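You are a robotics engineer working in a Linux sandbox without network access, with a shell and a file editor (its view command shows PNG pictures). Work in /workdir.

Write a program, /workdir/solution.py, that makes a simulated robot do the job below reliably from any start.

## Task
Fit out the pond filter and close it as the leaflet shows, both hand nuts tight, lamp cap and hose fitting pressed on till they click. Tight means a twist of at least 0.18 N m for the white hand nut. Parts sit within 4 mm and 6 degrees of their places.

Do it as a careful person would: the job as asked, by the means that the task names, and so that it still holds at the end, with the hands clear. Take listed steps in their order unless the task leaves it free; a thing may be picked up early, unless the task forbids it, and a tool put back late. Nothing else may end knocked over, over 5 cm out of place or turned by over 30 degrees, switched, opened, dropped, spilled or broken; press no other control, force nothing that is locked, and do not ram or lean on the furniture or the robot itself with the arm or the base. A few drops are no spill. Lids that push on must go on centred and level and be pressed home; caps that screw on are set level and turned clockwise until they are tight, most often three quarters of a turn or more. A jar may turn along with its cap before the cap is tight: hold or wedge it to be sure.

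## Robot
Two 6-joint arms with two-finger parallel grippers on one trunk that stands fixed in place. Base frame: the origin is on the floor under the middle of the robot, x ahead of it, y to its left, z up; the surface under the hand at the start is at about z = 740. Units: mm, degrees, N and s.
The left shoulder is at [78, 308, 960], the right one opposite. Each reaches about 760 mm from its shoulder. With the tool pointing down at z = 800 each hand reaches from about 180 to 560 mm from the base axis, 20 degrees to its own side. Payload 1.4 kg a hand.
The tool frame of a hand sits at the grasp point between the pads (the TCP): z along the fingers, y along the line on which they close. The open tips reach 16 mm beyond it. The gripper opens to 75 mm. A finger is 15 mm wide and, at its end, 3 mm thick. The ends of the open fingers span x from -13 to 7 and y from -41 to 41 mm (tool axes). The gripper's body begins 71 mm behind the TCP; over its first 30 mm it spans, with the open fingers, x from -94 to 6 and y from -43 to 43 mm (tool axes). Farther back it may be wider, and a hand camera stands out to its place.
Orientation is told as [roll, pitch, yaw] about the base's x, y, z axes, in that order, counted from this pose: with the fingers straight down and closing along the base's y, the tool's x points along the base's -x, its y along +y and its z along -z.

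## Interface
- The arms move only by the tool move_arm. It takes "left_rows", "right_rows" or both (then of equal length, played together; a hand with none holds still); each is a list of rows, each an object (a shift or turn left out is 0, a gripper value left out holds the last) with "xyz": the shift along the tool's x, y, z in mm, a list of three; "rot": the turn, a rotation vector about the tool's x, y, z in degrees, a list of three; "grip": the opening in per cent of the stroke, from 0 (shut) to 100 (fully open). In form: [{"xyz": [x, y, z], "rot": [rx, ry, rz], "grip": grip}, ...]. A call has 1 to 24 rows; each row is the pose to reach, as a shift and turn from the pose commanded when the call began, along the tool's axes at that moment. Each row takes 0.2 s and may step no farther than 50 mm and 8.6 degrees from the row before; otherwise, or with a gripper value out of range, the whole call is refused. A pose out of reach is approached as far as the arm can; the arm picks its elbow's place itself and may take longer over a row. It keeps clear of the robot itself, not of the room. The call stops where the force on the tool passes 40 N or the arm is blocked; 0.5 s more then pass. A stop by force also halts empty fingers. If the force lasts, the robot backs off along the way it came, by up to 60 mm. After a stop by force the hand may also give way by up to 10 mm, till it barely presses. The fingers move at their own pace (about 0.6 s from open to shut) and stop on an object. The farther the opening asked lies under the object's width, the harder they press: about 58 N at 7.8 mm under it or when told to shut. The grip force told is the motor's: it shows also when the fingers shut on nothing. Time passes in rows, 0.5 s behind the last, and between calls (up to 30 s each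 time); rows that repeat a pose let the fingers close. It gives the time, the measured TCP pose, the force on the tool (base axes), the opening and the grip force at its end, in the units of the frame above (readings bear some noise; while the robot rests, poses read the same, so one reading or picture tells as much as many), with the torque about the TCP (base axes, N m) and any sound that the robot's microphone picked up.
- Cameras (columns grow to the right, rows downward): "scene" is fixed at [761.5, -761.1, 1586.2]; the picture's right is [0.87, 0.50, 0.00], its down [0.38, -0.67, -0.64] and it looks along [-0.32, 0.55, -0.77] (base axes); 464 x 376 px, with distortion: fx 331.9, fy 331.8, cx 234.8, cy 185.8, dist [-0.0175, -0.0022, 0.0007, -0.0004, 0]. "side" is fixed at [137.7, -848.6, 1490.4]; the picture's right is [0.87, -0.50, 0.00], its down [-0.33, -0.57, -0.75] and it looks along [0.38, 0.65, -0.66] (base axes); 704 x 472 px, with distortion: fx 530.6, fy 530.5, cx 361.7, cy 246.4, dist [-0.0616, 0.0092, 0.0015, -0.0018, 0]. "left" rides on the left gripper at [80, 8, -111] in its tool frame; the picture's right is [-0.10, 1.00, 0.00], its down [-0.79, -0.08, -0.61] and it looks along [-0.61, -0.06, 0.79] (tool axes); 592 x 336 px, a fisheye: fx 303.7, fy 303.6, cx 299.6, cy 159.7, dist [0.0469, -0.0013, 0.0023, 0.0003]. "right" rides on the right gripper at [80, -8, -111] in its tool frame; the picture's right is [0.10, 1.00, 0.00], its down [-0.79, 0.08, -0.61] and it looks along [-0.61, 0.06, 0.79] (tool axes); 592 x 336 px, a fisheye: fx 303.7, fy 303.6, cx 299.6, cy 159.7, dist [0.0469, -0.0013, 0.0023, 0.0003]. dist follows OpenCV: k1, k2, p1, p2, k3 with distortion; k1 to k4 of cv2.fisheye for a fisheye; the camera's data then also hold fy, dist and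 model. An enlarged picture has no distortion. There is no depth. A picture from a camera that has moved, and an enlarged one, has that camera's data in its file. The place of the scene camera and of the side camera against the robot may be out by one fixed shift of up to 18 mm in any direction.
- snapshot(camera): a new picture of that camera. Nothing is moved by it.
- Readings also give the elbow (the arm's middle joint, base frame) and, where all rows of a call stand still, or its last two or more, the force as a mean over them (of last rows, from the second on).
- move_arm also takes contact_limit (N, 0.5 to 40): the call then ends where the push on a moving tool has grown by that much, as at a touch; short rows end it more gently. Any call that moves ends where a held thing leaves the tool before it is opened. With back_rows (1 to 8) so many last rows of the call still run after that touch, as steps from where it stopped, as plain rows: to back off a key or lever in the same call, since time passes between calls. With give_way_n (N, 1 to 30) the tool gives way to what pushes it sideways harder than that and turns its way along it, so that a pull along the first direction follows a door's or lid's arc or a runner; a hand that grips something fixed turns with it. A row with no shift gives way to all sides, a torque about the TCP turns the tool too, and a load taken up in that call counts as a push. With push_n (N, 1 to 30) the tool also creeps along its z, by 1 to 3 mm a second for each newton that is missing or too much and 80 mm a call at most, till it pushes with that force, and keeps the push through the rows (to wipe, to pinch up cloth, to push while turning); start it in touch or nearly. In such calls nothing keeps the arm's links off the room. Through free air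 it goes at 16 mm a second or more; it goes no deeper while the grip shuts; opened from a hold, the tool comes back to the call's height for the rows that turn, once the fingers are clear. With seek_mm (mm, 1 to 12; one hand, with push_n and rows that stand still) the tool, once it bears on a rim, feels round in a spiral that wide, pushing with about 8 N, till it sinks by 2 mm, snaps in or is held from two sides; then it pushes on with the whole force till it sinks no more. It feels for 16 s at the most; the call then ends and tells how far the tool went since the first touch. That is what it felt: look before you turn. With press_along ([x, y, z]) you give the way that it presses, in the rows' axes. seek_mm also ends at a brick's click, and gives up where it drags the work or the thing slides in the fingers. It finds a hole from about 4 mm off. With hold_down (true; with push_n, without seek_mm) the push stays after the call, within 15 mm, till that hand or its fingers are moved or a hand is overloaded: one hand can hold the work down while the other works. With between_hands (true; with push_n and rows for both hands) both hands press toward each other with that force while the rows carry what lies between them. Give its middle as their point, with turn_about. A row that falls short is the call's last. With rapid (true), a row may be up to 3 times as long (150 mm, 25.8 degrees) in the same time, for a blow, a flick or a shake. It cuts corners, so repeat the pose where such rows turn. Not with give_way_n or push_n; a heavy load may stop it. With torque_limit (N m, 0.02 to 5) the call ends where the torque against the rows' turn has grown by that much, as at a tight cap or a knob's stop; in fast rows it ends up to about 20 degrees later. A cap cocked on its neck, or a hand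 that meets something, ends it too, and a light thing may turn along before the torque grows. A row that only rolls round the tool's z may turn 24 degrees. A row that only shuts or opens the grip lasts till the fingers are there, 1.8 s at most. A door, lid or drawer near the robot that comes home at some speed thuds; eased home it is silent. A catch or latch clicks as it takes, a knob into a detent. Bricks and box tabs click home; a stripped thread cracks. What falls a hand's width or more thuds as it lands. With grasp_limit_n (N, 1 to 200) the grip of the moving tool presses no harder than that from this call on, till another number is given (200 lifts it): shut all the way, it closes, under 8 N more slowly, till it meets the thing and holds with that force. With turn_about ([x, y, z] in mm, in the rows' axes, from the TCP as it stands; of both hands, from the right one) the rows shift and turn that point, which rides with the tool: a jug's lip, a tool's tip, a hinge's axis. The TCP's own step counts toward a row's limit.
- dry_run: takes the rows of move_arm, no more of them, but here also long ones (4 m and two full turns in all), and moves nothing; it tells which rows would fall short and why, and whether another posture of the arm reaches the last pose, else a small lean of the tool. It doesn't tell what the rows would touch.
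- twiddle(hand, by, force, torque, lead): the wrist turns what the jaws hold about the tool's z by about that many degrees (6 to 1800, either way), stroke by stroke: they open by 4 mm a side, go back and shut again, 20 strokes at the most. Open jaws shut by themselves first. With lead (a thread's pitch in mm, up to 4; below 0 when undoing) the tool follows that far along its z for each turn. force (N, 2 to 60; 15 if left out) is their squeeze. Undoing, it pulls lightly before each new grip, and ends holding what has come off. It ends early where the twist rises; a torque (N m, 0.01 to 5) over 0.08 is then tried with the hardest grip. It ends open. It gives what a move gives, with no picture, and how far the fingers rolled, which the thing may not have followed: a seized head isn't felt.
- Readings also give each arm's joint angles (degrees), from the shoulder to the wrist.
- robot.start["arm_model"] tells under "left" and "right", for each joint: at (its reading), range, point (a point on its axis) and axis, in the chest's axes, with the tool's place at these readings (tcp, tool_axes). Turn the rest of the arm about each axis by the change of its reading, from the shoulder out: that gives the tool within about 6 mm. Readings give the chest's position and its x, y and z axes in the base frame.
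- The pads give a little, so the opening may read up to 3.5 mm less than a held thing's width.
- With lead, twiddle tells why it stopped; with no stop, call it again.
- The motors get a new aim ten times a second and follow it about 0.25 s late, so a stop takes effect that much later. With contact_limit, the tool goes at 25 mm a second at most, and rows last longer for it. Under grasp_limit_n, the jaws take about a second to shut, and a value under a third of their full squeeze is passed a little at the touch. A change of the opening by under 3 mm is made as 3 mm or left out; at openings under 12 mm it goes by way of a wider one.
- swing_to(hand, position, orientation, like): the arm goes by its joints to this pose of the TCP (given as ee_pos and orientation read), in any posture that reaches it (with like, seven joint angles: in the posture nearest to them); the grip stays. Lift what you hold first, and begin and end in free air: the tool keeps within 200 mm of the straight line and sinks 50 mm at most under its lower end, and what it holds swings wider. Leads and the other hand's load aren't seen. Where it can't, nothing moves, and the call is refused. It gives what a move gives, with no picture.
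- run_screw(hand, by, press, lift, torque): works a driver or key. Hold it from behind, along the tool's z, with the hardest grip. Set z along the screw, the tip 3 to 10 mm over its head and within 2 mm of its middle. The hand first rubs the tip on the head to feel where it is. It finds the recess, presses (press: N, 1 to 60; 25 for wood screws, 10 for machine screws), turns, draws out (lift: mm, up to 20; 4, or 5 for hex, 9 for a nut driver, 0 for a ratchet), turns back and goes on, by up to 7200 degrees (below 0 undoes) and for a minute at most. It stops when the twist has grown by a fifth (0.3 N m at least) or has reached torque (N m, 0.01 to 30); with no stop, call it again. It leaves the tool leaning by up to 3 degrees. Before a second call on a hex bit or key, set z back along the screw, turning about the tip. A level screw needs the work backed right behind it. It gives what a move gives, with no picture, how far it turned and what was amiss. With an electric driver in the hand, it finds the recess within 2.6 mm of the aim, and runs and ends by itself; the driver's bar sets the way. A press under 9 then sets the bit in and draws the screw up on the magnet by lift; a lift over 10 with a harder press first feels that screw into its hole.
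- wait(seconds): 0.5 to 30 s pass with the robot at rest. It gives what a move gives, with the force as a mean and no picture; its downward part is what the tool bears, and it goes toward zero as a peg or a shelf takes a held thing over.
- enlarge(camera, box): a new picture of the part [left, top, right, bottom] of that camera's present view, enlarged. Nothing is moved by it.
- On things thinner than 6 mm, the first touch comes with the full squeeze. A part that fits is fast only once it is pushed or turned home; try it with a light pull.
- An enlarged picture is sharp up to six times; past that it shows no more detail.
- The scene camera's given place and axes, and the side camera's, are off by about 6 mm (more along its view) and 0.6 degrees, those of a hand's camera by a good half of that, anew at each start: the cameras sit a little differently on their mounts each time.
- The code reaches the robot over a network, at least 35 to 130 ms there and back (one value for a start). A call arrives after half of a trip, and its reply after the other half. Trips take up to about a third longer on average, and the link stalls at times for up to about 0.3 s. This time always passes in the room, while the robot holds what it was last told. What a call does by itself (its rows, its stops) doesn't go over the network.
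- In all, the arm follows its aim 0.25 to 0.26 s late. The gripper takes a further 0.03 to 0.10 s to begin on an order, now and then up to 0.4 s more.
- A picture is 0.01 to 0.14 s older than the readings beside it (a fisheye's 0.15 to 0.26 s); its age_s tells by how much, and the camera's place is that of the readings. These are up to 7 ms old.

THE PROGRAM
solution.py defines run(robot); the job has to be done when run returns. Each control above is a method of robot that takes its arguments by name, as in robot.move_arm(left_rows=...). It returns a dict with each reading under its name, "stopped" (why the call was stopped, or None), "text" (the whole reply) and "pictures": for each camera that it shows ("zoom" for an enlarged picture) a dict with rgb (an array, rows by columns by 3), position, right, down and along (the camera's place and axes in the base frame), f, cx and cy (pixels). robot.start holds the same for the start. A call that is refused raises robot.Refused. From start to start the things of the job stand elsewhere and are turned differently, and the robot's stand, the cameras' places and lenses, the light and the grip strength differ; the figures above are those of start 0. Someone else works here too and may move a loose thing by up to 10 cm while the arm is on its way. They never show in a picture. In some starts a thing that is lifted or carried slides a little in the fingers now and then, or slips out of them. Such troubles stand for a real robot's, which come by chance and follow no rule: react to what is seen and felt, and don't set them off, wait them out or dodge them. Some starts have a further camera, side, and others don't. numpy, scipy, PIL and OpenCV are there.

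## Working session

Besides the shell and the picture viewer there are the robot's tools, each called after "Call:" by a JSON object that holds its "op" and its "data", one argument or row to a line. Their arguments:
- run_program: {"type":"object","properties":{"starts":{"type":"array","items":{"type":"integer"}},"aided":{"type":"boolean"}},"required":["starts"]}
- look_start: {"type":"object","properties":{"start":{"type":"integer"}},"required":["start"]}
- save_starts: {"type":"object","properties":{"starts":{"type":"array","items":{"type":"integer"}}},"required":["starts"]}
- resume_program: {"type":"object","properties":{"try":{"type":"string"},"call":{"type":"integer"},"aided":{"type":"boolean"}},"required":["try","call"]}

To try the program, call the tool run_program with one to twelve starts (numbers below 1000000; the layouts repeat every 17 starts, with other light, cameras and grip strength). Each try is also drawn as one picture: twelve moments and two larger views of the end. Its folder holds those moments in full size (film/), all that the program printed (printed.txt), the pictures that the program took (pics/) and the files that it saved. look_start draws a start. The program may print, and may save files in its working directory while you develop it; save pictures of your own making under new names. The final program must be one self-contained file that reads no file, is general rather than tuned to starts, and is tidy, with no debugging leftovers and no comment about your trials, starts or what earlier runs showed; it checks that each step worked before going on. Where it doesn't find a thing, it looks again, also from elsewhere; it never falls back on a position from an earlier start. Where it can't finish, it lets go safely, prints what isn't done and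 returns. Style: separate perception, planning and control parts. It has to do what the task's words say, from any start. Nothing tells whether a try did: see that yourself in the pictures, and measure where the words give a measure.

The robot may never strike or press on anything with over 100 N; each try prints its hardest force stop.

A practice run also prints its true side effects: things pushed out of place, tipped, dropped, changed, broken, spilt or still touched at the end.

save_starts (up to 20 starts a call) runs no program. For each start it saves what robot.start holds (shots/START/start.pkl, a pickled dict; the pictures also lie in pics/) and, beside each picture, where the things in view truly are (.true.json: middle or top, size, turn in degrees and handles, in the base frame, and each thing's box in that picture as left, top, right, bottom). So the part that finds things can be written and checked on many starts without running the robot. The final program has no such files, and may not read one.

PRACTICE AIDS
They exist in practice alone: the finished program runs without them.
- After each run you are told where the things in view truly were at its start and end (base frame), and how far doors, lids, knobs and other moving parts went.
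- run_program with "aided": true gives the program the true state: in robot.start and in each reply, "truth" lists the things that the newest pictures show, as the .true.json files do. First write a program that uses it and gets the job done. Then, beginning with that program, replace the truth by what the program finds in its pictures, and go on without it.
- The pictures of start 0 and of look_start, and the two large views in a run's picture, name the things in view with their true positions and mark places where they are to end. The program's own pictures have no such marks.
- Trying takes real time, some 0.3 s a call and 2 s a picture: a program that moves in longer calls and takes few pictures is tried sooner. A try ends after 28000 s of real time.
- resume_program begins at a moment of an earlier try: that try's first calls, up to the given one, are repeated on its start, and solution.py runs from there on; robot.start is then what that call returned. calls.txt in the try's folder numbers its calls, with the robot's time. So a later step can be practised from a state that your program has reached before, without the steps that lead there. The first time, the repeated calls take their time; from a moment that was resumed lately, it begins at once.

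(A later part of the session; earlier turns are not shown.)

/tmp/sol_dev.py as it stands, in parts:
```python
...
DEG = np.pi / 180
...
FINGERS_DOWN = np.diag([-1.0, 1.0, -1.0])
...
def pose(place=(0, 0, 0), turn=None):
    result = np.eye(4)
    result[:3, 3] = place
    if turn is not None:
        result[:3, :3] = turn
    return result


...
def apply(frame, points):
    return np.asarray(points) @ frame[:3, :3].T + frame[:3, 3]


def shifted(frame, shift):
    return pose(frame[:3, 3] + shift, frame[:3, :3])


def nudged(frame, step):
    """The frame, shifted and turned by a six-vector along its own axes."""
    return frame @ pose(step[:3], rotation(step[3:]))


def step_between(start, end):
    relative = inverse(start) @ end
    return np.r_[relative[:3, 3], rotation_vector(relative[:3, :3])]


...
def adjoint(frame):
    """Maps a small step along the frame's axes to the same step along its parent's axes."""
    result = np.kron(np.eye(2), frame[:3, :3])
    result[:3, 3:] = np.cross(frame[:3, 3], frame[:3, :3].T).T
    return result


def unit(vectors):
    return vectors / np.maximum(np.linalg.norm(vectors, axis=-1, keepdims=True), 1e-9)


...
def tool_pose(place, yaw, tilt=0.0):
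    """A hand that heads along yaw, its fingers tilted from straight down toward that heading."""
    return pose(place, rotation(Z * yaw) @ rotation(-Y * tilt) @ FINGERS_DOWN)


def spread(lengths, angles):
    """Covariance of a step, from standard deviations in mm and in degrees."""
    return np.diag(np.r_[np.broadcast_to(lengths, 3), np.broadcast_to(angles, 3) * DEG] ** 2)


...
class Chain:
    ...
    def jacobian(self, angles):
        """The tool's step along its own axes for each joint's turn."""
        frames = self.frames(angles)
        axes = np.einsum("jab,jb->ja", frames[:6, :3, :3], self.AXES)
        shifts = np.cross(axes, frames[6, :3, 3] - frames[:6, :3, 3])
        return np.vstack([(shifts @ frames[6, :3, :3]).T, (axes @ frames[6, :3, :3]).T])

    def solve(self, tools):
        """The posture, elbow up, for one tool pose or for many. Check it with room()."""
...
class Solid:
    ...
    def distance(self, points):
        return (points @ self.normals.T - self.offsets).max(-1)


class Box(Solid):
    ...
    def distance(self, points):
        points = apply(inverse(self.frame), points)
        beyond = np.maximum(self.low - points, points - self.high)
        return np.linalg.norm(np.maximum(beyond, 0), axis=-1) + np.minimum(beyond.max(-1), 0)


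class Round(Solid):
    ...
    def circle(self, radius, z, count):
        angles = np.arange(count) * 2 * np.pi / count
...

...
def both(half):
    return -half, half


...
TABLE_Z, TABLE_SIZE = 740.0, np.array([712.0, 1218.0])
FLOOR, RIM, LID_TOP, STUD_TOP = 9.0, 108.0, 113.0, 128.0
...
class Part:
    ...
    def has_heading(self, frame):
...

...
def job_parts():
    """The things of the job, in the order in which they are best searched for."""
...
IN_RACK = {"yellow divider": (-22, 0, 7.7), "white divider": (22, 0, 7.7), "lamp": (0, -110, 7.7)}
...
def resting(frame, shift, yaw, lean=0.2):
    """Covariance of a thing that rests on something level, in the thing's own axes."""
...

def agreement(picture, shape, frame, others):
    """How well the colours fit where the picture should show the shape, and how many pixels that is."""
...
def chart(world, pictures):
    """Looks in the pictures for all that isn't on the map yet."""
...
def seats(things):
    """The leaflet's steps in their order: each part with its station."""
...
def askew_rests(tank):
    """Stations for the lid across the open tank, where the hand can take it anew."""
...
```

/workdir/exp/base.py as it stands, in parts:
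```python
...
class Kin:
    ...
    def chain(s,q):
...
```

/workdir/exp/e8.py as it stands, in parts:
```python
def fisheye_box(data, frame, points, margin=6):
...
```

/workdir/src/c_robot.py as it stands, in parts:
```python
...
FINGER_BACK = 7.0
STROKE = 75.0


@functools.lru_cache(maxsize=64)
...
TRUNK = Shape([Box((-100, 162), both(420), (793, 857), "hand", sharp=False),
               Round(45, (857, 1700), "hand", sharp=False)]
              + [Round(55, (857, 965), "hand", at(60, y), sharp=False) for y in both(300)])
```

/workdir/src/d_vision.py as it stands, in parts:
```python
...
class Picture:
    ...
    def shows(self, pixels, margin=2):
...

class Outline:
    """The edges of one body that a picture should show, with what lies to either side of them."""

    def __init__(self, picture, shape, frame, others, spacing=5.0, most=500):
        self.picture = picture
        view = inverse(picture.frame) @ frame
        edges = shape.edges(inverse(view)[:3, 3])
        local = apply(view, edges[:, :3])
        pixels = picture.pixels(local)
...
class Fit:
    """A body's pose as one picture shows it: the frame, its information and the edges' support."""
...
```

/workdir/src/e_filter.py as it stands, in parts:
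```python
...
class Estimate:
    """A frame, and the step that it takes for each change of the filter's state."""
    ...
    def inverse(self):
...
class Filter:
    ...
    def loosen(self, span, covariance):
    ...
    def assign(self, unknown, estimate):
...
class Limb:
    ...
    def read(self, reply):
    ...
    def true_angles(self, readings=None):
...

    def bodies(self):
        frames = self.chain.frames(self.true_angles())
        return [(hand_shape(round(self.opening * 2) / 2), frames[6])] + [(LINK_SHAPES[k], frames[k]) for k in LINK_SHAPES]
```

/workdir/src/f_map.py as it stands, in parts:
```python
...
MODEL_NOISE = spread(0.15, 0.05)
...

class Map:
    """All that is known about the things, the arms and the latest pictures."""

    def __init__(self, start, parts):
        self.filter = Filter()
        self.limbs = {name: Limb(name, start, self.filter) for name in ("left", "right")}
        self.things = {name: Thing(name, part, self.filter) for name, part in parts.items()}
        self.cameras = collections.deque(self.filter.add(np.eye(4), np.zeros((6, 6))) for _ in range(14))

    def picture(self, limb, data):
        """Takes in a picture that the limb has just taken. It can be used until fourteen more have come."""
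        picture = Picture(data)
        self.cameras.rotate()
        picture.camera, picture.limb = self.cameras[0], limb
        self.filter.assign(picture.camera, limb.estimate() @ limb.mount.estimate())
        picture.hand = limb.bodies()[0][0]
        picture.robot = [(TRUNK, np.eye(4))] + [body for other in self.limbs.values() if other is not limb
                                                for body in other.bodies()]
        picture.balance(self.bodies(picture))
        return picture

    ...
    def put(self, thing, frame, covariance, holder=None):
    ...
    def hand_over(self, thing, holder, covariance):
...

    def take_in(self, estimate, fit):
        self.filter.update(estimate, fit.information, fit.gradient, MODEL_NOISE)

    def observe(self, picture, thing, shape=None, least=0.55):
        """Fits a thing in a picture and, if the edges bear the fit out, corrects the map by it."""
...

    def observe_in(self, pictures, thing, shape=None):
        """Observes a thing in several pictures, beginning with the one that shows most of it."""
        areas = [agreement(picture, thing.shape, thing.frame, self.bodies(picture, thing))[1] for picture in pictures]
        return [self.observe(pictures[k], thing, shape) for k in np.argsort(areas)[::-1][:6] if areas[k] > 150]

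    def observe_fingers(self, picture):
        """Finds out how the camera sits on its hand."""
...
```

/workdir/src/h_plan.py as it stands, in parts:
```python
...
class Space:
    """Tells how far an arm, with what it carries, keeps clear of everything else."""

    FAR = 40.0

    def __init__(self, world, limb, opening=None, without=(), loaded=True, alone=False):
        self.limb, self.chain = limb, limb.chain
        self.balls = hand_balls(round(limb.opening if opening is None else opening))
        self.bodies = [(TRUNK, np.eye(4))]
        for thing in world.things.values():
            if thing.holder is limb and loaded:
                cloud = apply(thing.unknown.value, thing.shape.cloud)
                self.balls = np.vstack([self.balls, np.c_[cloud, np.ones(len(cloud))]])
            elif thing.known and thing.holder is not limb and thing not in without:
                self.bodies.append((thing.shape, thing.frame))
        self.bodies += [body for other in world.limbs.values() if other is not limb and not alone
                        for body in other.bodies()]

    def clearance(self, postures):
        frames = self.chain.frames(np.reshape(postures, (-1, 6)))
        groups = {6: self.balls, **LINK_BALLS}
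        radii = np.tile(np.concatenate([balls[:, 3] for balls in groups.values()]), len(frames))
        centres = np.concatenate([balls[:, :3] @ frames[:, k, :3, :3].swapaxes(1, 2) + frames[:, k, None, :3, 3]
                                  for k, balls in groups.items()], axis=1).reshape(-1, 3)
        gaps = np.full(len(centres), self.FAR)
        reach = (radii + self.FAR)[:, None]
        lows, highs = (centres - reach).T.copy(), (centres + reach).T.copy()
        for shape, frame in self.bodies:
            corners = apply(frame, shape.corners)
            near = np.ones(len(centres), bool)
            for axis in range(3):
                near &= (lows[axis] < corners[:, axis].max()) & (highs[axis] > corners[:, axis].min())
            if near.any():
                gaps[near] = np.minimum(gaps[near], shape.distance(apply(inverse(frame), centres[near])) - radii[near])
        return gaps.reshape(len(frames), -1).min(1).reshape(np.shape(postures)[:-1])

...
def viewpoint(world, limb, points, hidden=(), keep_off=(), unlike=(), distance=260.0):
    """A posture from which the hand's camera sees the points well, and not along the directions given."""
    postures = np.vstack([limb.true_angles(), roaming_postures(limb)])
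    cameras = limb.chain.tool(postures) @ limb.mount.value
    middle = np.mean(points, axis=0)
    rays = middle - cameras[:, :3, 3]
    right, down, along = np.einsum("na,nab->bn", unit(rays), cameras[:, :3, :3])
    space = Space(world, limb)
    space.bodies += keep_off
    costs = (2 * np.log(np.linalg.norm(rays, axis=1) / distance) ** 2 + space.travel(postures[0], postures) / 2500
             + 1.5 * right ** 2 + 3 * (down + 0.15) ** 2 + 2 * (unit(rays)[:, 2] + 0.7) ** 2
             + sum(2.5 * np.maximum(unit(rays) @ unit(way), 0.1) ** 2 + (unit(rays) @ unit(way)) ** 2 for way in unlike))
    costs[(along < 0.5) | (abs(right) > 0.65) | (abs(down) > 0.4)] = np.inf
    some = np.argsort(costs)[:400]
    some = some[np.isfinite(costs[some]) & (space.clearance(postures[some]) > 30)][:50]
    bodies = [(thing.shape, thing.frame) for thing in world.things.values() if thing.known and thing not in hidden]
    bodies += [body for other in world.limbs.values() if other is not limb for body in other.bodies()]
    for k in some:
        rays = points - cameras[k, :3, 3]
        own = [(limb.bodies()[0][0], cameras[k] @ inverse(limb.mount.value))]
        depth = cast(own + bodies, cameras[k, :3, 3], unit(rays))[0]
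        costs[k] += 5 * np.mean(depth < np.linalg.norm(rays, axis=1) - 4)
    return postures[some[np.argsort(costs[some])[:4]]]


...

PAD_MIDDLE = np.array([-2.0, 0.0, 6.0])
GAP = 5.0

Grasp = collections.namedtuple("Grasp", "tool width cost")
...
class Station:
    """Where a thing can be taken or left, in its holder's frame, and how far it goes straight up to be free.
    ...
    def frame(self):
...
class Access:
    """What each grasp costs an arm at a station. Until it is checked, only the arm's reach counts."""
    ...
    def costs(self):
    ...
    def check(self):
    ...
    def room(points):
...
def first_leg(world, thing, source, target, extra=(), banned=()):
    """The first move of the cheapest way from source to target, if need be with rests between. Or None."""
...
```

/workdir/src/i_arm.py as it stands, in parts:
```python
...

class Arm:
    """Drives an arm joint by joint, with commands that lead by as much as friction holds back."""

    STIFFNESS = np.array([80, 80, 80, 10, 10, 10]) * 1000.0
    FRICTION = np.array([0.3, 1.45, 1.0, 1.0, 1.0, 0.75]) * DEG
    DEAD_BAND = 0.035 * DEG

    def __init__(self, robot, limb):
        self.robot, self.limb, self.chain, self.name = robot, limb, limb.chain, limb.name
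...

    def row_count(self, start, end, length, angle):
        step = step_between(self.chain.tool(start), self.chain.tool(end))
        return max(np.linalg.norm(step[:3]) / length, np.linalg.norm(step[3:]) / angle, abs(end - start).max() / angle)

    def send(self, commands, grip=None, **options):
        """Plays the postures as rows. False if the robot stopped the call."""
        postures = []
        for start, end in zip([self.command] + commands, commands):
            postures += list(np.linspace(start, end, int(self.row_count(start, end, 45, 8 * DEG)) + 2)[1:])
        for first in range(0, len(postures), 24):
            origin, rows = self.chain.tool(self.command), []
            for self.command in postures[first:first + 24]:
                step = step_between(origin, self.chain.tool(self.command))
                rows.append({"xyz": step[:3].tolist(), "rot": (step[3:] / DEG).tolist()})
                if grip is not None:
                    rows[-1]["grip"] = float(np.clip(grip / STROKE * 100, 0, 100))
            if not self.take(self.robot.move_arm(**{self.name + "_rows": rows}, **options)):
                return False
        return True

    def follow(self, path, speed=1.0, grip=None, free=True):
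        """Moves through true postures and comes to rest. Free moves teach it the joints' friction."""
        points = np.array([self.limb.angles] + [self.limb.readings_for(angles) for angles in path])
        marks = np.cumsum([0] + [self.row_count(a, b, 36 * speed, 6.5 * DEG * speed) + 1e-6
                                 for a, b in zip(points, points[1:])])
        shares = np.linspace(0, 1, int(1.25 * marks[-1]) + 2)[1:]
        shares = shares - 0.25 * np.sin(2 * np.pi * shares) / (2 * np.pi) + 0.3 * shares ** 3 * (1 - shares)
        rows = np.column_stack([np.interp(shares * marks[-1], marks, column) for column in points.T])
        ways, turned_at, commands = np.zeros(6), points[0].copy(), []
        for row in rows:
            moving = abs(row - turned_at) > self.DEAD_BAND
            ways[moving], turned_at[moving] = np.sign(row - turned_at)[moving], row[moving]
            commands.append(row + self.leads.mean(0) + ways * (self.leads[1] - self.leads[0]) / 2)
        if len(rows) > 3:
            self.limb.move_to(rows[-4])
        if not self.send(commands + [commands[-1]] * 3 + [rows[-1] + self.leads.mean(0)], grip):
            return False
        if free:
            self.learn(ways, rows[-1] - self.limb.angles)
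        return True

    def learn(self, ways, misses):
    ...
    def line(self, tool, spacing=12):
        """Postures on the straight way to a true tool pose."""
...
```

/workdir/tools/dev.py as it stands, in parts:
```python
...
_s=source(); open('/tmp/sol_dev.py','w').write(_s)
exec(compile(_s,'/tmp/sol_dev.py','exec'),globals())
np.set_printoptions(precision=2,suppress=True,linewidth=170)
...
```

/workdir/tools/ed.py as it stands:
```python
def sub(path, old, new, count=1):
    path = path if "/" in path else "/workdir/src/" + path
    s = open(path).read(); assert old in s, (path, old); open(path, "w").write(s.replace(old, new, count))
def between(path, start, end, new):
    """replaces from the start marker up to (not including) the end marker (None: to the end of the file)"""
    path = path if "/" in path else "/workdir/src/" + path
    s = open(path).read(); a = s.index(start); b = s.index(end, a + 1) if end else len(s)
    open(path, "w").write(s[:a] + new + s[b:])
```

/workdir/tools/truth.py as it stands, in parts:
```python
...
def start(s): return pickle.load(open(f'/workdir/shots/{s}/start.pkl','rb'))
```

```bash
cd /workdir && python - <<'E'
import sys; sys.path.insert(0,'tools')
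from ed import *
sub('h_plan.py','''        self.bodies += [body for other in world.limbs.values() if other is not limb and not alone
                        for body in other.bodies()]
''','''        self.other_arm = [] if alone else world.other(limb).bodies()
''')
sub('h_plan.py','''        reach = (radii + self.FAR)[:, None]''','''        reach = (radii + self.FAR + self.ARM_GAP)[:, None]''')
sub('h_plan.py','''        for shape, frame in self.bodies:
            corners''','''        for number, (shape, frame) in enumerate(self.other_arm + self.bodies):
            corners''')
sub('h_plan.py','''                gaps[near] = np.minimum(gaps[near], shape.distance(apply(inverse(frame), centres[near])) - radii[near])
''','''                distances = shape.distance(apply(inverse(frame), centres[near])) - radii[near]
                gaps[near] = np.minimum(gaps[near], distances - self.ARM_GAP * (number < len(self.other_arm)))
''')
sub('h_plan.py','    FAR = 40.0\n','    FAR, ARM_GAP = 40.0, 15.0\n')
sub('h_plan.py','    space.bodies += keep_off\n','    space.other_arm += keep_off\n')
sub('h_plan.py','''    bodies += [body for other in world.limbs.values() if other is not limb for body in other.bodies()]
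''','''    bodies += world.other(limb).bodies()
''')
sub('f_map.py','''        picture.robot = [(TRUNK, np.eye(4))] + [body for other in self.limbs.values() if other is not limb
                                                for body in other.bodies()]
''','''        picture.robot = [(TRUNK, np.eye(4))] + self.other(limb).bodies()
''')
sub('f_map.py','''    def picture(self, limb, data):''','''    def other(self, limb):
        return next(other for other in self.limbs.values() if other is not limb)

    def picture(self, limb, data):''')
sub('e_filter.py','''    def bodies(self):
        frames = self.chain.frames(self.true_angles())
''','''    def bodies(self, posture=None):
        frames = self.chain.frames(self.true_angles() if posture is None else posture)
''')
sub('f_map.py','''    def take_in(self, estimate, fit):''','''    def clamp(self, thing, limb, tool):
        """Gives a thing to a hand whose fingers have shut on it: they centre it and square it up."""
        free = np.array([1, 0, 1, 0, 1, 0])
        held = limb.estimate().inverse() @ thing.estimate() @ Estimate(tool)
        held = Estimate(nudged(np.eye(4), step_between(np.eye(4), held.frame) * free), held.slopes * free[:, None])
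        self.filter.assign(thing.unknown, held @ Estimate(inverse(tool)))
        thing.holder = limb
        self.filter.loosen(thing.unknown.span, in_fingers(thing, (0.8, 0.4, 0.8), (0.7, 1.0, 0.7)))

    def take_in(self, estimate, fit):''')
sub('f_map.py','''class Map:''','''def in_fingers(thing, lengths, angles):
    """Covariance of a held thing, from standard deviations at the pads, along the tool's axes."""
    to_thing = adjoint(inverse(thing.unknown.value) @ pose(PAD_MIDDLE))
    return to_thing @ spread(lengths, angles) @ to_thing.T


class Map:''')
sub('h_plan.py','PAD_MIDDLE = np.array([-2.0, 0.0, 6.0])\n','')
sub('c_robot.py','STROKE = 75.0\n','STROKE = 75.0\nPAD_MIDDLE = np.array([-2.0, 0.0, 6.0])\n')
sub('f_map.py','''    def observe_in(self''','''    def track(self, picture, thing, *doubts):
        """Observes a thing that may have moved by one of these covariances. None if too little of it shows."""
        estimate = picture.camera.estimate().inverse() @ thing.estimate()
        others, prior = self.bodies(picture, thing), self.filter.doubt(estimate) + MODEL_NOISE
        if agreement(picture, thing.shape, thing.frame, others)[1] < 500:
            return None
        best, chosen = None, None
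        for doubt in doubts:
            fit = Fit(picture, thing.shape, thing.frame, prior + doubt, others)
            fit.merit = fit.support * min(1, agreement(picture, thing.shape, fit.frame, others)[0] / 0.6)
            if best is None or fit.merit > best.merit + 0.06:
                best, chosen = fit, doubt
            if best.merit > 0.9:
                break
        note("track", picture, thing, best, [doubt is chosen for doubt in doubts].index(True))
        if best.merit > 0.5:
            self.filter.loosen(thing.unknown.span, chosen)
            self.take_in(estimate, best)
        return best.merit > 0.5

    def observe_in(self''')
sub('d_vision.py','''class Outline:''','''def fisheye_box(lens, camera, points, most=340):
    """The part of a hand camera's view that shows the points, or as many of them as a box so wide can."""
    local = apply(inverse(camera), points)
    off_axis = np.arctan2(np.hypot(local[:, 0], local[:, 1]), local[:, 2])
    bent = off_axis * (1 + sum(k * off_axis ** (2 * power + 2) for power, k in enumerate(lens["dist"])))
    size = np.array(lens["rgb"].shape[1::-1])
    pixels = np.clip(unit(local[:, :2]) * bent[:, None] * lens["f"] + (lens["cx"], lens["cy"]), 0, size)
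    half = np.clip(np.ptp(pixels, axis=0) / 2 + 10, 45, most / 2)
    middle = np.clip((pixels.min(0) + pixels.max(0)) / 2, np.minimum(half, size / 2), np.maximum(size - half, size / 2))
    return np.clip(np.r_[middle - half, middle + half], 0, np.r_[size, size]).astype(int).tolist()


class Outline:''')
between('i_arm.py','class Arm:','    def row_count','''class Trouble(Exception):
    """A step has not worked."""


class Arm:
    """Drives an arm joint by joint, with commands that lead by as much as friction holds back."""

    STIFFNESS = np.array([80, 80, 80, 10, 10, 10]) * 1000.0
    FRICTION = np.array([0.3, 1.45, 1.0, 1.0, 1.0, 0.75]) * DEG
    DEAD_BAND = 0.035 * DEG
    SCATTER = np.array([1.3, 1.1, 1.9, 0.9, 0.5, 0.2])

    def __init__(self, robot, limb):
        self.robot, self.limb, self.chain, self.name = robot, limb, limb.chain, limb.name
        self.leads = np.array([-self.FRICTION, self.FRICTION])
        self.command, self.command_is_exact = limb.angles, False
        self.reply = None

    def wake(self):
        """Makes the commanded pose a known one. The hand must be in free air."""
        self.command, self.command_is_exact = self.limb.angles, True
        tool = self.chain.tool(self.command)
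        angles = Rotation.from_matrix(tool[:3, :3] @ FINGERS_DOWN).as_euler("xyz", degrees=True)
        self.take(self.robot.swing_to(hand=self.name, position=tool[:3, 3].tolist(), orientation=angles.tolist()))

    def take(self, reply):
        self.reply = reply
        self.limb.read(reply)
        if reply["stopped"]:
            self.command, self.command_is_exact = self.limb.angles - self.yielding(self.load()), False
            raise Trouble(reply["stopped"])

    def load(self):
        """Force and torque on the tool, about the TCP and along the base's axes, in N and N mm."""
        force = self.reply.get(self.name + "_mean force", self.reply[self.name + "_wrist_force"])
        return np.r_[force, np.multiply(self.reply[self.name + "_wrist_torque"], 1000)]

    def slopes(self, point=np.zeros(3)):
        """How each joint's turn moves a point of the tool, along the base's axes."""
        turn = np.kron(np.eye(2), self.limb.frame[:3, :3])
        return turn @ adjoint(pose(-point)) @ self.chain.jacobian(self.limb.true_angles())

    def yielding(self, load, point=np.zeros(3)):
        """How far the joints give way to a load on a point of the tool."""
        return self.slopes(point).T @ load / self.STIFFNESS

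''')
sub('i_arm.py','''        """Plays the postures as rows. False if the robot stopped the call."""''','''        """Plays the postures as rows."""''')
sub('i_arm.py','''            if not self.take(self.robot.move_arm(**{self.name + "_rows": rows}, **options)):
                return False
        return True
''','''            self.take(self.robot.move_arm(**{self.name + "_rows": rows}, **options))
''')
sub('i_arm.py','''        if not self.send(commands + [commands[-1]] * 3 + [rows[-1] + self.leads.mean(0)], grip):
            return False
        if free:
            self.learn(ways, rows[-1] - self.limb.angles)
        return True
''','''        self.send(commands + [commands[-1]] * 3 + [rows[-1] + self.leads.mean(0)], grip)
        if free:
            self.learn(ways, rows[-1] - self.limb.angles)
''')
open('src/i_arm.py','a').write('''
    def slide(self, tool, speed=0.5, free=True):
        path = self.line(tool)
        if (self.limb.room(path) < 0.5 * DEG).any():
            raise Trouble("the arm does not reach that far")
        self.follow(path, speed, free=free)

    def settle(self, goal, point, tolerances, before_drop=False, tries=9):
        """Turns the fewest and steadiest joints until a point of the tool is near enough to where the goal has it.

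        Before a drop, it aims at the arc along which the shoulder alone would bring the point to the goal.
        """
        subsets = sorted(map(np.array, itertools.product((False, True), repeat=6)), key=self.SCATTER.__matmul__)[1:]
        for _ in range(tries):
            slopes, here = self.slopes(point), self.limb.frame @ pose(point)
            miss = np.kron(np.eye(2), here[:3, :3]) @ step_between(here, goal @ pose(point))
            weights = np.eye(6)
            if before_drop:
                weights[:2, 2] = -slopes[:2, 1] / slopes[2, 1]
                miss -= slopes[:, 1] / slopes[2, 1] * -HOVER
            weights /= np.asarray(tolerances)[:, None]
            note("settle", (weights @ miss).round(1))
            if abs(weights @ miss).max() < 1:
                return True
            for joints in subsets:
                rows = weights @ slopes * joints
                change = np.linalg.solve(rows.T @ rows + np.eye(6) * 40, rows.T @ weights @ miss)
                if abs(weights @ (miss - slopes @ change)).max() < 0.65:
                    break
            posture = self.limb.true_angles() + change
            if self.limb.room(posture) < 0.5 * DEG:
                break
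            self.follow([posture], 0.4, free=False)
        return False

    def drop(self, depth, point):
        """Lowers a point of the tool by the shoulder alone, which leaves the other joints where friction holds them."""
        self.follow([self.limb.true_angles() - np.eye(6)[1] * depth / self.slopes(point)[2, 1]], 0.15, free=False)

    def press(self, force, point):
        """Presses straight down with a point of the tool, and eases off again."""
        for share in np.linspace(0, 1, int(force / 9) + 2)[1:]:
            give = self.yielding(np.r_[-Z * force * share, 0, 0, 0], point)
            command = self.limb.angles + self.leads.mean(0) + give + np.clip(give, *(self.leads - self.leads.mean(0)))
            self.send(list(np.linspace(self.command, command, 4)[1:]) + [command] * 2)
            note("press", force * share, self.load().round(1), self.limb.frame[:3, 3])
        self.relax()

    def relax(self):
        self.send(list(np.linspace(self.command, self.limb.angles + self.leads.mean(0), 3)[1:]))

    def open(self, opening):
        self.send([self.command], opening)

    def shut(self, squeeze):
        self.send([self.command], 0, grasp_limit_n=squeeze)
''')
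sub('i_arm.py','class Trouble','HOVER = 5.0\n\n\nclass Trouble')
E
cat > src/j_rig.py <<'E'


# ======================================================================================
# Control: both arms and their cameras
# ======================================================================================

# Place, heading and tilt of the left hand; the right hand takes their mirror images.
PARK = (270, 380, 1050, -10, 15)
SURVEY = (PARK, (300, 150, 1030, -70, 5), (430, 80, 1030, -45, 20), (420, 210, 1050, -15, 20), (490, 340, 1040, 0, 28))
WIDE_BOX = [80, 0, 520, 190]


class Rig:
    """Moves the arms through free air and takes the pictures."""

    def __init__(self, robot, world):
        self.robot, self.world = robot, world
        self.arms = {limb: Arm(robot, limb) for limb in world.limbs.values()}
        self.lenses = {limb: robot.start["pictures"][name] for name, limb in world.limbs.items()}

    @staticmethod
    def posture(limb, x, y, z, yaw, tilt):
        side = np.sign(limb.chain.base[1])
        return limb.chain.solve(tool_pose((x, side * y, z), side * yaw * DEG, tilt * DEG))

    def shoot(self, limb, points=None):
        box = WIDE_BOX if points is None else fisheye_box(self.lenses[limb], limb.frame @ limb.mount.value, points)
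        return self.world.picture(limb, self.robot.enlarge(camera=limb.name, box=box)["pictures"]["zoom"])

    def move(self, limb, posture, opening=None):
        """Takes an arm to a posture. False if there is no free way."""
        path = Space(self.world, limb, opening).path(posture)
        if path is None:
            return False
        arm = self.arms[limb]
        if not arm.command_is_exact:
            arm.wake()
        arm.follow(path, grip=opening)
        return True

    def park(self, limb):
        posture = self.posture(limb, *PARK)
        return abs(limb.true_angles() - posture).max() < 5 * DEG or self.move(limb, posture)

    def go(self, limb, postures, opening=None):
        """Takes an arm to the first of the postures. The other arm makes way for all of them."""
        space = Space(self.world, limb, opening)
        space.bodies = []
        if space.clearance(np.array(postures)).min() < 28 or not self.move(limb, postures[0], opening):
            if not (self.park(self.world.other(limb)) and self.move(limb, postures[0], opening)):
                raise Trouble("there is no free way")

    def view(self, limb, points, **wishes):
        """Brings a hand's camera to where it sees the points."""
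        postures = viewpoint(self.world, limb, points, **wishes)
        return any(abs(posture - limb.true_angles()).max() < 1e-6 or self.move(limb, posture) for posture in postures)

    def survey(self):
        pictures = []
        for limb in self.arms:
            for station in SURVEY:
                if self.move(limb, self.posture(limb, *station)):
                    pictures.append(self.shoot(limb))
                    self.world.observe_fingers(pictures[-1])
            self.park(limb)
        return pictures
E
cat > src/k_handling.py <<'E'


# ======================================================================================
# Control: taking and placing
# ======================================================================================


class Transfer:
    """One hand takes one thing and leaves it at a station."""

    def __init__(self, rig, thing, leg):
        self.rig, self.world, self.thing, self.limb = rig, rig.world, thing, leg.limb
        self.arm, self.width, self.station = rig.arms[leg.limb], leg.grasp.width, leg.destination
        self.grip = inverse(thing.frame) @ leg.tool
        self.opening = self.width + 2 * GAP + 1
        self.twin, self.watcher = None, None

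    def posture(self, tool):
        return self.limb.chain.solve(tool)

    def take(self, lift):
        thing, limb, arm = self.thing, self.limb, self.arm

        def tool(height):
            return shifted(thing.frame @ self.grip, height * Z)

        self.rig.go(limb, [self.posture(tool(lift)), self.posture(tool(0))], self.opening)
        self.find_again(wide=True)
        top = apply(thing.frame, thing.shape.corners)[:, 2].max() - apply(tool(0), (0, 0, 16))[2]
        arm.slide(tool(min(lift, top + 9)))
        self.find_again()
        arm.settle(tool(min(lift, top + 9)), PAD_MIDDLE, np.r_[1.5, 1.5, 3, [1.5 * DEG] * 3])
        arm.slide(tool(1), 0.3, free=False)
        self.find_again()
        arm.settle(tool(0), PAD_MIDDLE, np.r_[1.0, 1.0, 1.2, [1.5 * DEG] * 3])
        arm.shut(thing.part.squeeze)
        note("shut", limb.opening, self.width, arm.reply[limb.name + "_grasp_force"])
        if not -5.5 < limb.opening - self.width < 3:
            raise Trouble(f"the fingers missed the {thing.name}")
        self.world.clamp(thing, limb, self.grip)
        arm.slide(shifted(limb.frame, lift * Z), 0.4, free=False)

    def find_again(self, wide=False):
        thing = self.thing
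        if wide:
            picture = self.rig.shoot(self.limb)
            self.world.observe_fingers(picture)
            self.world.observe(picture, self.world.things["tank"])
        heading = thing.part.has_heading(thing.frame)
        picture = self.rig.shoot(self.limb, around(thing, 8))
        if not self.world.track(picture, thing, resting(thing.frame, 0.5, 0.3 * heading), resting(thing.frame, 6, 6 * heading)):
            raise Trouble(f"the {thing.name} is not where it was")

    def goal(self, height):
        """The tool's pose that has the thing so high over the station."""
        return shifted(self.station.frame @ self.twin, height * Z) @ inverse(self.thing.unknown.value)

    @property
    def height(self):
        return self.thing.frame[2, 3] - self.station.frame[2, 3]

    @property
    def foot(self):
        return self.thing.unknown.value[:3, 3]

    def bring(self):
        thing, limb, station = self.thing, self.limb, self.station
        access = Access(self.world, limb, thing, station, [Grasp(inverse(thing.unknown.value), self.width, 0)])
        access.check()
        if np.isinf(access.costs[0]):
            raise Trouble(f"the {thing.name} can't be put down as it is held")
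        self.twin = thing.part.twins[access.all_costs[0].argmin()]
        postures = [self.posture(self.goal(height)) for height in (station.lift, station.lift / 2, 0)]
        self.rig.go(limb, postures)
        if station.holder:
            other = self.world.other(limb)
            points = np.vstack([apply(thing.frame, thing.shape.corners[::7]), self.rim_points()])
            keep_off = [body for posture in postures for body in limb.bodies(posture)]
            sight = thing.frame[:3, 3] - (limb.frame @ limb.mount.value)[:3, 3]
            if self.rig.view(other, points, hidden=[thing, station.holder], keep_off=keep_off, unlike=[sight]):
                self.watcher = other

    def rim_points(self):
        centre = self.station.frame[:3, 3] * (1, 1, 0) + (TABLE_Z + LID_TOP) * Z
        return centre + np.array([(x, y, 0) for x in both(45) for y in both(45)])

    def inspect(self, wide=False):
        """Measures the held thing against what it goes into, with both cameras."""
        world, thing = self.world, self.thing
        tank, lid = world.things["tank"], world.things["lid"]
        seen = []
        for limb in filter(None, (self.limb, self.watcher)):
            views = [np.vstack([around(thing, 4), self.rim_points()]) if self.station.holder else around(thing, 8)]
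            if wide and self.station.holder:
                views.insert(0, np.vstack([around(thing, 4), around(tank, 4)]))
            for points in views:
                picture = self.rig.shoot(limb, points)
                if self.station.holder:
                    first = not seen
                    world.track(picture, tank, resting(tank.frame, 0.3 * first, 0.1 * first, 0) * first, resting(tank.frame, 5, 3))
                    if lid.holder is tank:
                        world.track(picture, lid, resting(lid.frame, 0.2, 0.1, 0) * first, resting(lid.frame, 2, 1))
                seen.append(world.track(picture, thing, in_fingers(thing, (0.3, 0.1, 0.3), (0.1, 0.4, 0.1)) * (not seen),
                                        in_fingers(thing, (4, 0.3, 4), (1, 7, 1))))
        if not any(seen):
            raise Trouble(f"the {thing.name} can't be seen in the hand")
        note("inspect", self)

    def lower_to(self, height):
        """Goes straight up or down, in steps so short that what blocks the thing is not pressed hard."""
        for level in np.linspace(self.height, height, int(abs(height - self.height) / 26) + 2)[1:]:
            self.arm.slide(self.goal(level), 0.35, free=False)
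            if self.height > level + 9:
                return False
        return True

    def enter(self, height, play):
        """Gets the thing through a gate, and tries anew if it lands on the edge."""
        turn = play / self.thing.shape.high[:2].max() if self.thing.part.symmetry else 1.0
        tolerances = np.r_[play, play, 2.2, 1.2 * DEG, 1.2 * DEG, turn]
        for attempt in range(8):
            if abs(self.height - height - HOVER) > 4 and not self.lower_to(height + HOVER + 1):
                raise Trouble(f"the {self.thing.name} is caught on the way down")
            aside = 0.5 * max(0, attempt - 1) * np.array([np.cos(2.4 * attempt), np.sin(2.4 * attempt), 0])
            self.arm.settle(shifted(self.goal(height), aside), self.foot, tolerances * (2, 2, 1, 1, 1, 2), True)
            if play < 1.4 or attempt:
                self.inspect()
            self.arm.settle(shifted(self.goal(height), aside), self.foot, tolerances, True)
            self.arm.drop(self.height - height + 7, self.foot)
            note("dropped", height, self.height)
            if self.height > height - 3.5 and height < 30 and self.station.push > 8:
                self.arm.press(0.6 * self.station.push, self.foot)
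                note("pushed", height, self.height)
            if self.height < height - 3.5:
                return
            self.arm.drop(self.height - height - HOVER, self.foot)
        raise Trouble(f"the {self.thing.name} does not go in")

    def put_down(self):
        self.inspect(wide=True)
        for height, play in self.station.gates:
            self.enter(height, play)
        if not self.station.gates:
            self.lower_to(HOVER + 1)
            self.arm.settle(self.goal(0), self.foot, np.r_[3, 3, 2.5, [1.2 * DEG] * 2, 5 * DEG], True)
        self.lower_to(-2)
        self.arm.press(max(self.station.push, 2), self.foot)
        note("seated", self.height)
        self.inspect()
        if self.height > 2.5:
            raise Trouble(f"the {self.thing.name} does not go home")

    def let_go(self):
        thing, limb, world = self.thing, self.limb, self.world
        self.arm.relax()
        world.hand_over(thing, self.station.holder, spread(0.5, 0.5))
        self.arm.open(self.opening)
        self.arm.slide(shifted(limb.frame, self.station.lift * Z), 0.5, free=False)
        for viewer in filter(None, (limb, self.watcher)):
            picture = self.rig.shoot(viewer, np.vstack([around(thing, 4), self.rim_points()]) if self.station.holder else around(thing, 8))
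            if self.station.holder:
                world.observe(picture, self.station.holder)
            world.track(picture, thing, spread(0.5, 0.5), spread(4, 5))
        note("left", self)


def around(thing, margin):
    """The corners of a box round a thing."""
    low, high = thing.shape.low - margin, thing.shape.high + margin
    return apply(thing.frame, list(itertools.product(*zip(low, high))))
E
cat > src/l_job.py <<'E'


# ======================================================================================
# Control: the job
# ======================================================================================


class Job:
    def __init__(self, robot):
        self.world = Map(robot.start, job_parts())
        self.rig = Rig(robot, self.world)
        self.things = self.world.things
        self.seats = seats(self.things)
        self.done = []

    def get_bearings(self):
        for name, place in IN_RACK.items():
            thing = self.things[name]
            leeway = spread(0.7, (0.3, 1.5, 0.3)) if thing.part.symmetry else spread((0.7, 0.7, 0.3), (0.7, 0.7, 0))
            self.world.put(thing, pose(place), leeway, self.things["rack"])
        chart(self.world, self.rig.survey())

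    def fit(self, name):
        thing, seat = self.things[name], self.seats[name]
        while True:
            source = Station(thing.holder, thing.unknown.value)
            leg = first_leg(self.world, thing, source, seat, askew_rests(self.things["tank"]) if name == "lid" else ())
            if leg is None:
                raise Trouble(f"the {name} is out of reach")
            note("leg", thing.route)
            transfer = Transfer(self.rig, thing, leg)
            transfer.take(source.lift)
            transfer.bring()
            transfer.put_down()
            transfer.let_go()
            if leg.destination is seat:
                return

    def run(self):
        if not self.things["tank"].known:
            self.get_bearings()
        for name in self.seats:
            if name not in self.done:
                note("begin", self, name)
                self.fit(name)
                self.done.append(name)


def run(robot):
    Job(robot).run()
E
cat > tools/hooks.py <<'E'


# ---- development only
import pickle, time, sys, os, json, traceback
np.set_printoptions(precision=1, suppress=True, linewidth=200)
DEV = dict(calls=0, time=0.0, out=None, job=None, pic=0)
class Recorder:
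    def __init__(self, robot):
        self._robot = robot; self.start = robot.start; self.Refused = robot.Refused
        self.file = open('replies.pkl', 'wb'); pickle.dump(('start', {}, robot.start), self.file)
    def __getattr__(self, name):
        def call(**k):
            r = getattr(self._robot, name)(**k); DEV['calls'] += 1; DEV['time'] = r.get('time_s', DEV['time'])
            slim = dict(r); slim['pictures'] = {n: {a: b for a, b in p.items() if a != 'rgb'} for n, p in r['pictures'].items() if n == 'zoom'}
            pickle.dump((name, k, slim), self.file); self.file.flush()
            extra = [l for l in r['text'].split('\n') if name != 'enlarge' and not l.startswith(('left', 'right', 'time_s', 'chest'))]
            if r['stopped'] or extra: say('  reply', r['stopped'], extra)
            return r
        return call
def say(*a):
    if DEV['out'] is None: DEV['out'] = open('log.txt', 'w')
    print('%4d %5.0f' % (DEV['calls'], DEV['time']), *[round(float(x), 2) if isinstance(x, (float, np.floating)) else x for x in a], file=DEV['out'], flush=True)
def dump(job):
    W = job.world; nm = lambda h: None if h is None else h.name
    return dict(cov=W.filter.covariance.copy(), values=[u.value.copy() for u in W.filter.unknowns], done=list(job.done), calls=DEV['calls'],
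        things={n: (nm(t.holder), t.placed) for n, t in W.things.items()}, start=DEV['start'],
        limbs={n: (l.angles, l.play, l.opening) for n, l in W.limbs.items()},
        arms={l.name: (a.leads.copy(), a.command, a.command_is_exact) for l, a in job.rig.arms.items()})
def restore(job, s):
    W = job.world; W.filter.covariance = s['cov']; job.done = s['done']
    for u, v in zip(W.filter.unknowns, s['values']): u.value = v
    for n, (h, p) in s['things'].items(): W.things[n].holder = W.limbs.get(h) or W.things.get(h); W.things[n].placed = p
    for n, l in W.limbs.items():
        l.angles, l.play, l.opening = s['limbs'][n]; a = job.rig.arms[l]; a.leads, a.command, a.command_is_exact = s['arms'][n]
def note(kind, *a):
    if kind == 'track':
        p, thing, f, which = a
        if not hasattr(p, 'number'): p.number = DEV['calls']; p.drawn = np.clip(p.rgb[:, :, ::-1], 0, 255).astype(np.uint8).copy()
        if hasattr(f, 'outline'):
            for u, t in zip(f.outline.pixels(inverse(p.frame) @ f.frame), f.trust):
                cv2.circle(p.drawn, tuple(np.round(u * 8).astype(int)), 8, (0, 255, 0) if t > .5 else (0, 0, 255), -1, cv2.LINE_AA, 3)
        os.makedirs('ov', exist_ok=True); cv2.imwrite('ov/%04d.jpg' % p.number, p.drawn[::-1, ::-1], [cv2.IMWRITE_JPEG_QUALITY, 90])
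        s = step_between(thing.frame, f.frame)
        say('   track', p.limb.name[0], thing.name, 'sup %.2f mer %.2f n %d' % (f.support, f.merit, f.count), 'WIDE' * which, s[:3], s[3:] / DEG)
    elif kind in ('inspect', 'left'):
        t = a[0]; e = t.thing.estimate()
        if t.station.holder: e = t.station.holder.estimate().inverse() @ e
        fr = inverse(t.station.local) @ e.frame @ inverse(t.twin); s = step_between(np.eye(4), fr); sd = np.sqrt(np.diag(t.world.filter.doubt(e)))
        say('  ' + kind, t.thing.name, s[:3], s[3:] / DEG, 'sd', sd[:3], sd[3:] / DEG, 'grip', step_between(inverse(t.thing.unknown.value), t.grip) / np.r_[1, 1, 1, DEG, DEG, DEG] if kind == 'inspect' else '')
    elif kind == 'begin':
        job, name = a; say('== BEGIN', name, 'cpu %.0f' % time.process_time())
        pickle.dump(dump(job), open('state_%d.pkl' % DEV['calls'], 'wb'))
        if name == DEV.get('until'): raise SystemExit
    else: say(' ', kind, *a)
def run(robot):
    config = json.load(open('/workdir/dev.json')); DEV['until'] = config.get('until')
    state = pickle.load(open(config['state'], 'rb')) if 'arm_model' not in robot.start or robot.start['time_s'] > 0 else None
    robot = Recorder(robot)
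    if state: robot.start = state['start']; DEV['calls'] = state['calls']
    DEV['start'] = robot.start
    job = DEV['job'] = Job(robot)
    if state: restore(job, state)
    try:
        if 'script' in config: exec(open(config['script']).read(), globals(), dict(job=job, robot=robot))
        else: job.run()
    except SystemExit: pass
    except Exception: say(traceback.format_exc()); print(traceback.format_exc()[-300:])
    pickle.dump(dump(job), open('state_%d.pkl' % DEV['calls'], 'wb'))
    print('done', len(job.done), 'calls', DEV['calls'], 'cpu %.0f' % time.process_time())
E
sed -i 's/^exec(compile(_s/def note(*a): pass\nexec(compile(_s/' tools/dev.py
cat tools/build.sh; echo '{"until":"brush 2"}' > dev.json; tools/build.sh tools/hooks.py; python -c "import solution"
```

```text
#!/bin/bash
cd /workdir; cat src/*.py "$@" > solution.py; python3 -m py_compile solution.py
```

Call:
{"op": "run_program", "data": {
  "starts": [0,5]
}}

```text
start 0: the program ran to its end; ended at 360 s after 225 calls; force stops 0; side effects: pf weir is still touched; picture: runs/012_start0/film.png
truly, at the start (base frame, mm): filter tank middle [516.0, -55.0, 804.0], turned -108.0 degrees; yellow divider middle [269.0, 13.0, 792.0], turned 17.0 degrees; white divider middle [311.0, 26.0, 792.0], turned 17.0 degrees; grey standpipe middle [496.0, 177.0, 784.0], turned 92.0 degrees; orange cartridge middle [392.0, 269.0, 786.0], turned -172.0 degrees; purple cartridge middle [364.0, 446.0, 786.0], turned -68.0 degrees; blue filter pad middle [673.0, 272.0, 787.0], turned 38.0 degrees; red filter pad middle [321.0, 204.0, 787.0], turned 13.0 degrees; green filter pad middle [522.0, 237.0, 787.0], turned -98.0 degrees; black filter brush middle [359.0, 355.0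, 786.0], turned -10.0 degrees; black filter brush middle [546.0, 425.0, 786.0], turned 0.0 degrees; black filter brush middle [486.0, 302.0, 786.0], turned 152.0 degrees; green filter lid middle [432.0, -351.0, 755.0], turned 2.0 degrees; ultraviolet lamp middle [321.0, -86.0, 801.0], turned -73.0 degrees; white hand nut middle [411.0, -510.0, 749.0], turned 23.0 degrees; white hand nut middle [479.0, -477.0, 749.0], turned 146.0 degrees
truly, at the end (base frame, mm): filter tank middle [516.0, -55.0, 804.0], turned -108.0 degrees; yellow divider middle [535.0, 6.0, 792.0], turned 72.0 degrees; white divider middle [504.0, -94.0, 792.0], turned -108.0 degrees; grey standpipe middle [496.0, 177.0, 784.0], turned 92.0 degrees; orange cartridge middle [392.0, 269.0, 786.0], turned -172.0 degrees; purple cartridge middle [364.0, 446.0, 786.0], turned -68.0 degrees; blue filter pad middle [673.0, 272.0, 787.0], turned 38.0 degrees; red filter pad middle [321.0, 204.0, 787.0], turned 13.0 degrees; green filter pad middle [522.0, 237.0, 787.0], turned -98.0 degrees; black filter brush middle [359.0, 355.0, 786.0], turned -10.0 degrees; black filter brush middle [546.0, 425.0, 786.0], turned 0.0 degrees; black filter brush middle [486.0, 302.0, 786.0], turned 152.0 degrees; green filter lid middle [432.0, -351.0, 755.0], turned 2.0 degrees; ultraviolet lamp middle [322.0, -86.0, 801.0], turned -72.0 degrees; white hand nut middle [411.0, -510.0, 749.0], turned 23.0 degrees; white hand nut middle [479.0, -477.0, 749.0], turned 146.0 degrees
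2079, in run
    self.fit(name)
    ~~~~~~~~^^^^^^
  File "solution.py", line 2068, in fit
    transfer.put_down()
    ~~~~~~~~~~~~~~~~~^^
  File "solution.py", line 2015, in put_down
    raise Trouble(f"the {self.thing.name} does not go home")
<run_path>.Trouble: the white divider does not go home

done 1 calls 225 cpu 35

start 5: the program ran to its end; ended at 196 s after 109 calls; force stops 0; side effects: pf weir is still touched; picture: runs/012_start5/film.png
truly, at the start (base frame, mm): filter tank middle [420.0, 50.0, 804.0], turned -90.0 degrees; yellow divider middle [233.0, 17.0, 792.0], turned -9.0 degrees; white divider middle [277.0, 10.0, 792.0], turned -9.0 degrees; grey standpipe middle [343.0, 283.0, 784.0], turned -109.0 degrees; orange cartridge middle [526.0, 537.0, 786.0], turned -107.0 degrees; purple cartridge middle [235.0, 265.0, 786.0], turned -137.0 degrees; blue filter pad middle [499.0, 343.0, 787.0], turned -59.0 degrees; red filter pad middle [561.0, 123.0, 787.0], turned -168.0 degrees; green filter pad middle [405.0, 513.0, 787.0], turned -88.0 degrees; black filter brush middle [609.0, 432.0, 786.0], turned -51.0 degrees; black filter brush middle [236.0, 390.0, 786.0], turned 140.0 degrees; black filter brush middle [390.0, 384.0, 786.0], turned -164.0 degrees; green filter lid middle [410.0, -222.0, 755.0], turned 0.0 degrees; ultraviolet lamp middle [237.0, -95.0, 801.0], turned -99.0 degrees; white hand nut middle [392.0, -347.0, 749.0], turned -115.0 degrees; white hand nut middle [637.0, -291.0, 749.0], turned -148.0 degrees
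truly, at the end (base frame, mm): filter tank middle [420.0, 50.0, 804.0], turned -90.0 degrees; yellow divider middle [419.0, 114.0, 792.0], turned 90.0 degrees; white divider middle [275.0, 12.0, 832.0], turned -9.0 degrees; grey standpipe middle [343.0, 283.0, 784.0], turned -109.0 degrees; orange cartridge middle [526.0, 537.0, 786.0], turned -107.0 degrees; purple cartridge middle [235.0, 265.0, 786.0], turned -137.0 degrees; blue filter pad middle [499.0, 343.0, 787.0], turned -59.0 degrees; red filter pad middle [561.0, 123.0, 787.0], turned -168.0 degrees; green filter pad middle [405.0, 513.0, 787.0], turned -88.0 degrees; black filter brush middle [609.0, 432.0, 786.0], turned -51.0 degrees; black filter brush middle [236.0, 390.0, 786.0], turned 140.0 degrees; black filter brush middle [390.0, 384.0, 786.0], turned -164.0 degrees; green filter lid middle [410.0, -222.0, 755.0], turned 0.0 degrees; ultraviolet lamp middle [237.0, -95.0, 801.0], turned -99.0 degrees; white hand nut middle [392.0, -347.0, 749.0], turned -115.0 degrees; white hand nut middle [637.0, -291.0, 749.0], turned -148.0 degrees
 self.fit(name)
    ~~~~~~~~^^^^^^
  File "solution.py", line 2067, in fit
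    transfer.bring()
    ~~~~~~~~~~~~~~^^
  File "solution.py", line 1935, in bring
    raise Trouble(f"the {thing.name} can't be put down as it is held")
<run_path>.Trouble: the white divider can't be put down as it is held

done 1 calls 109 cpu 24
```

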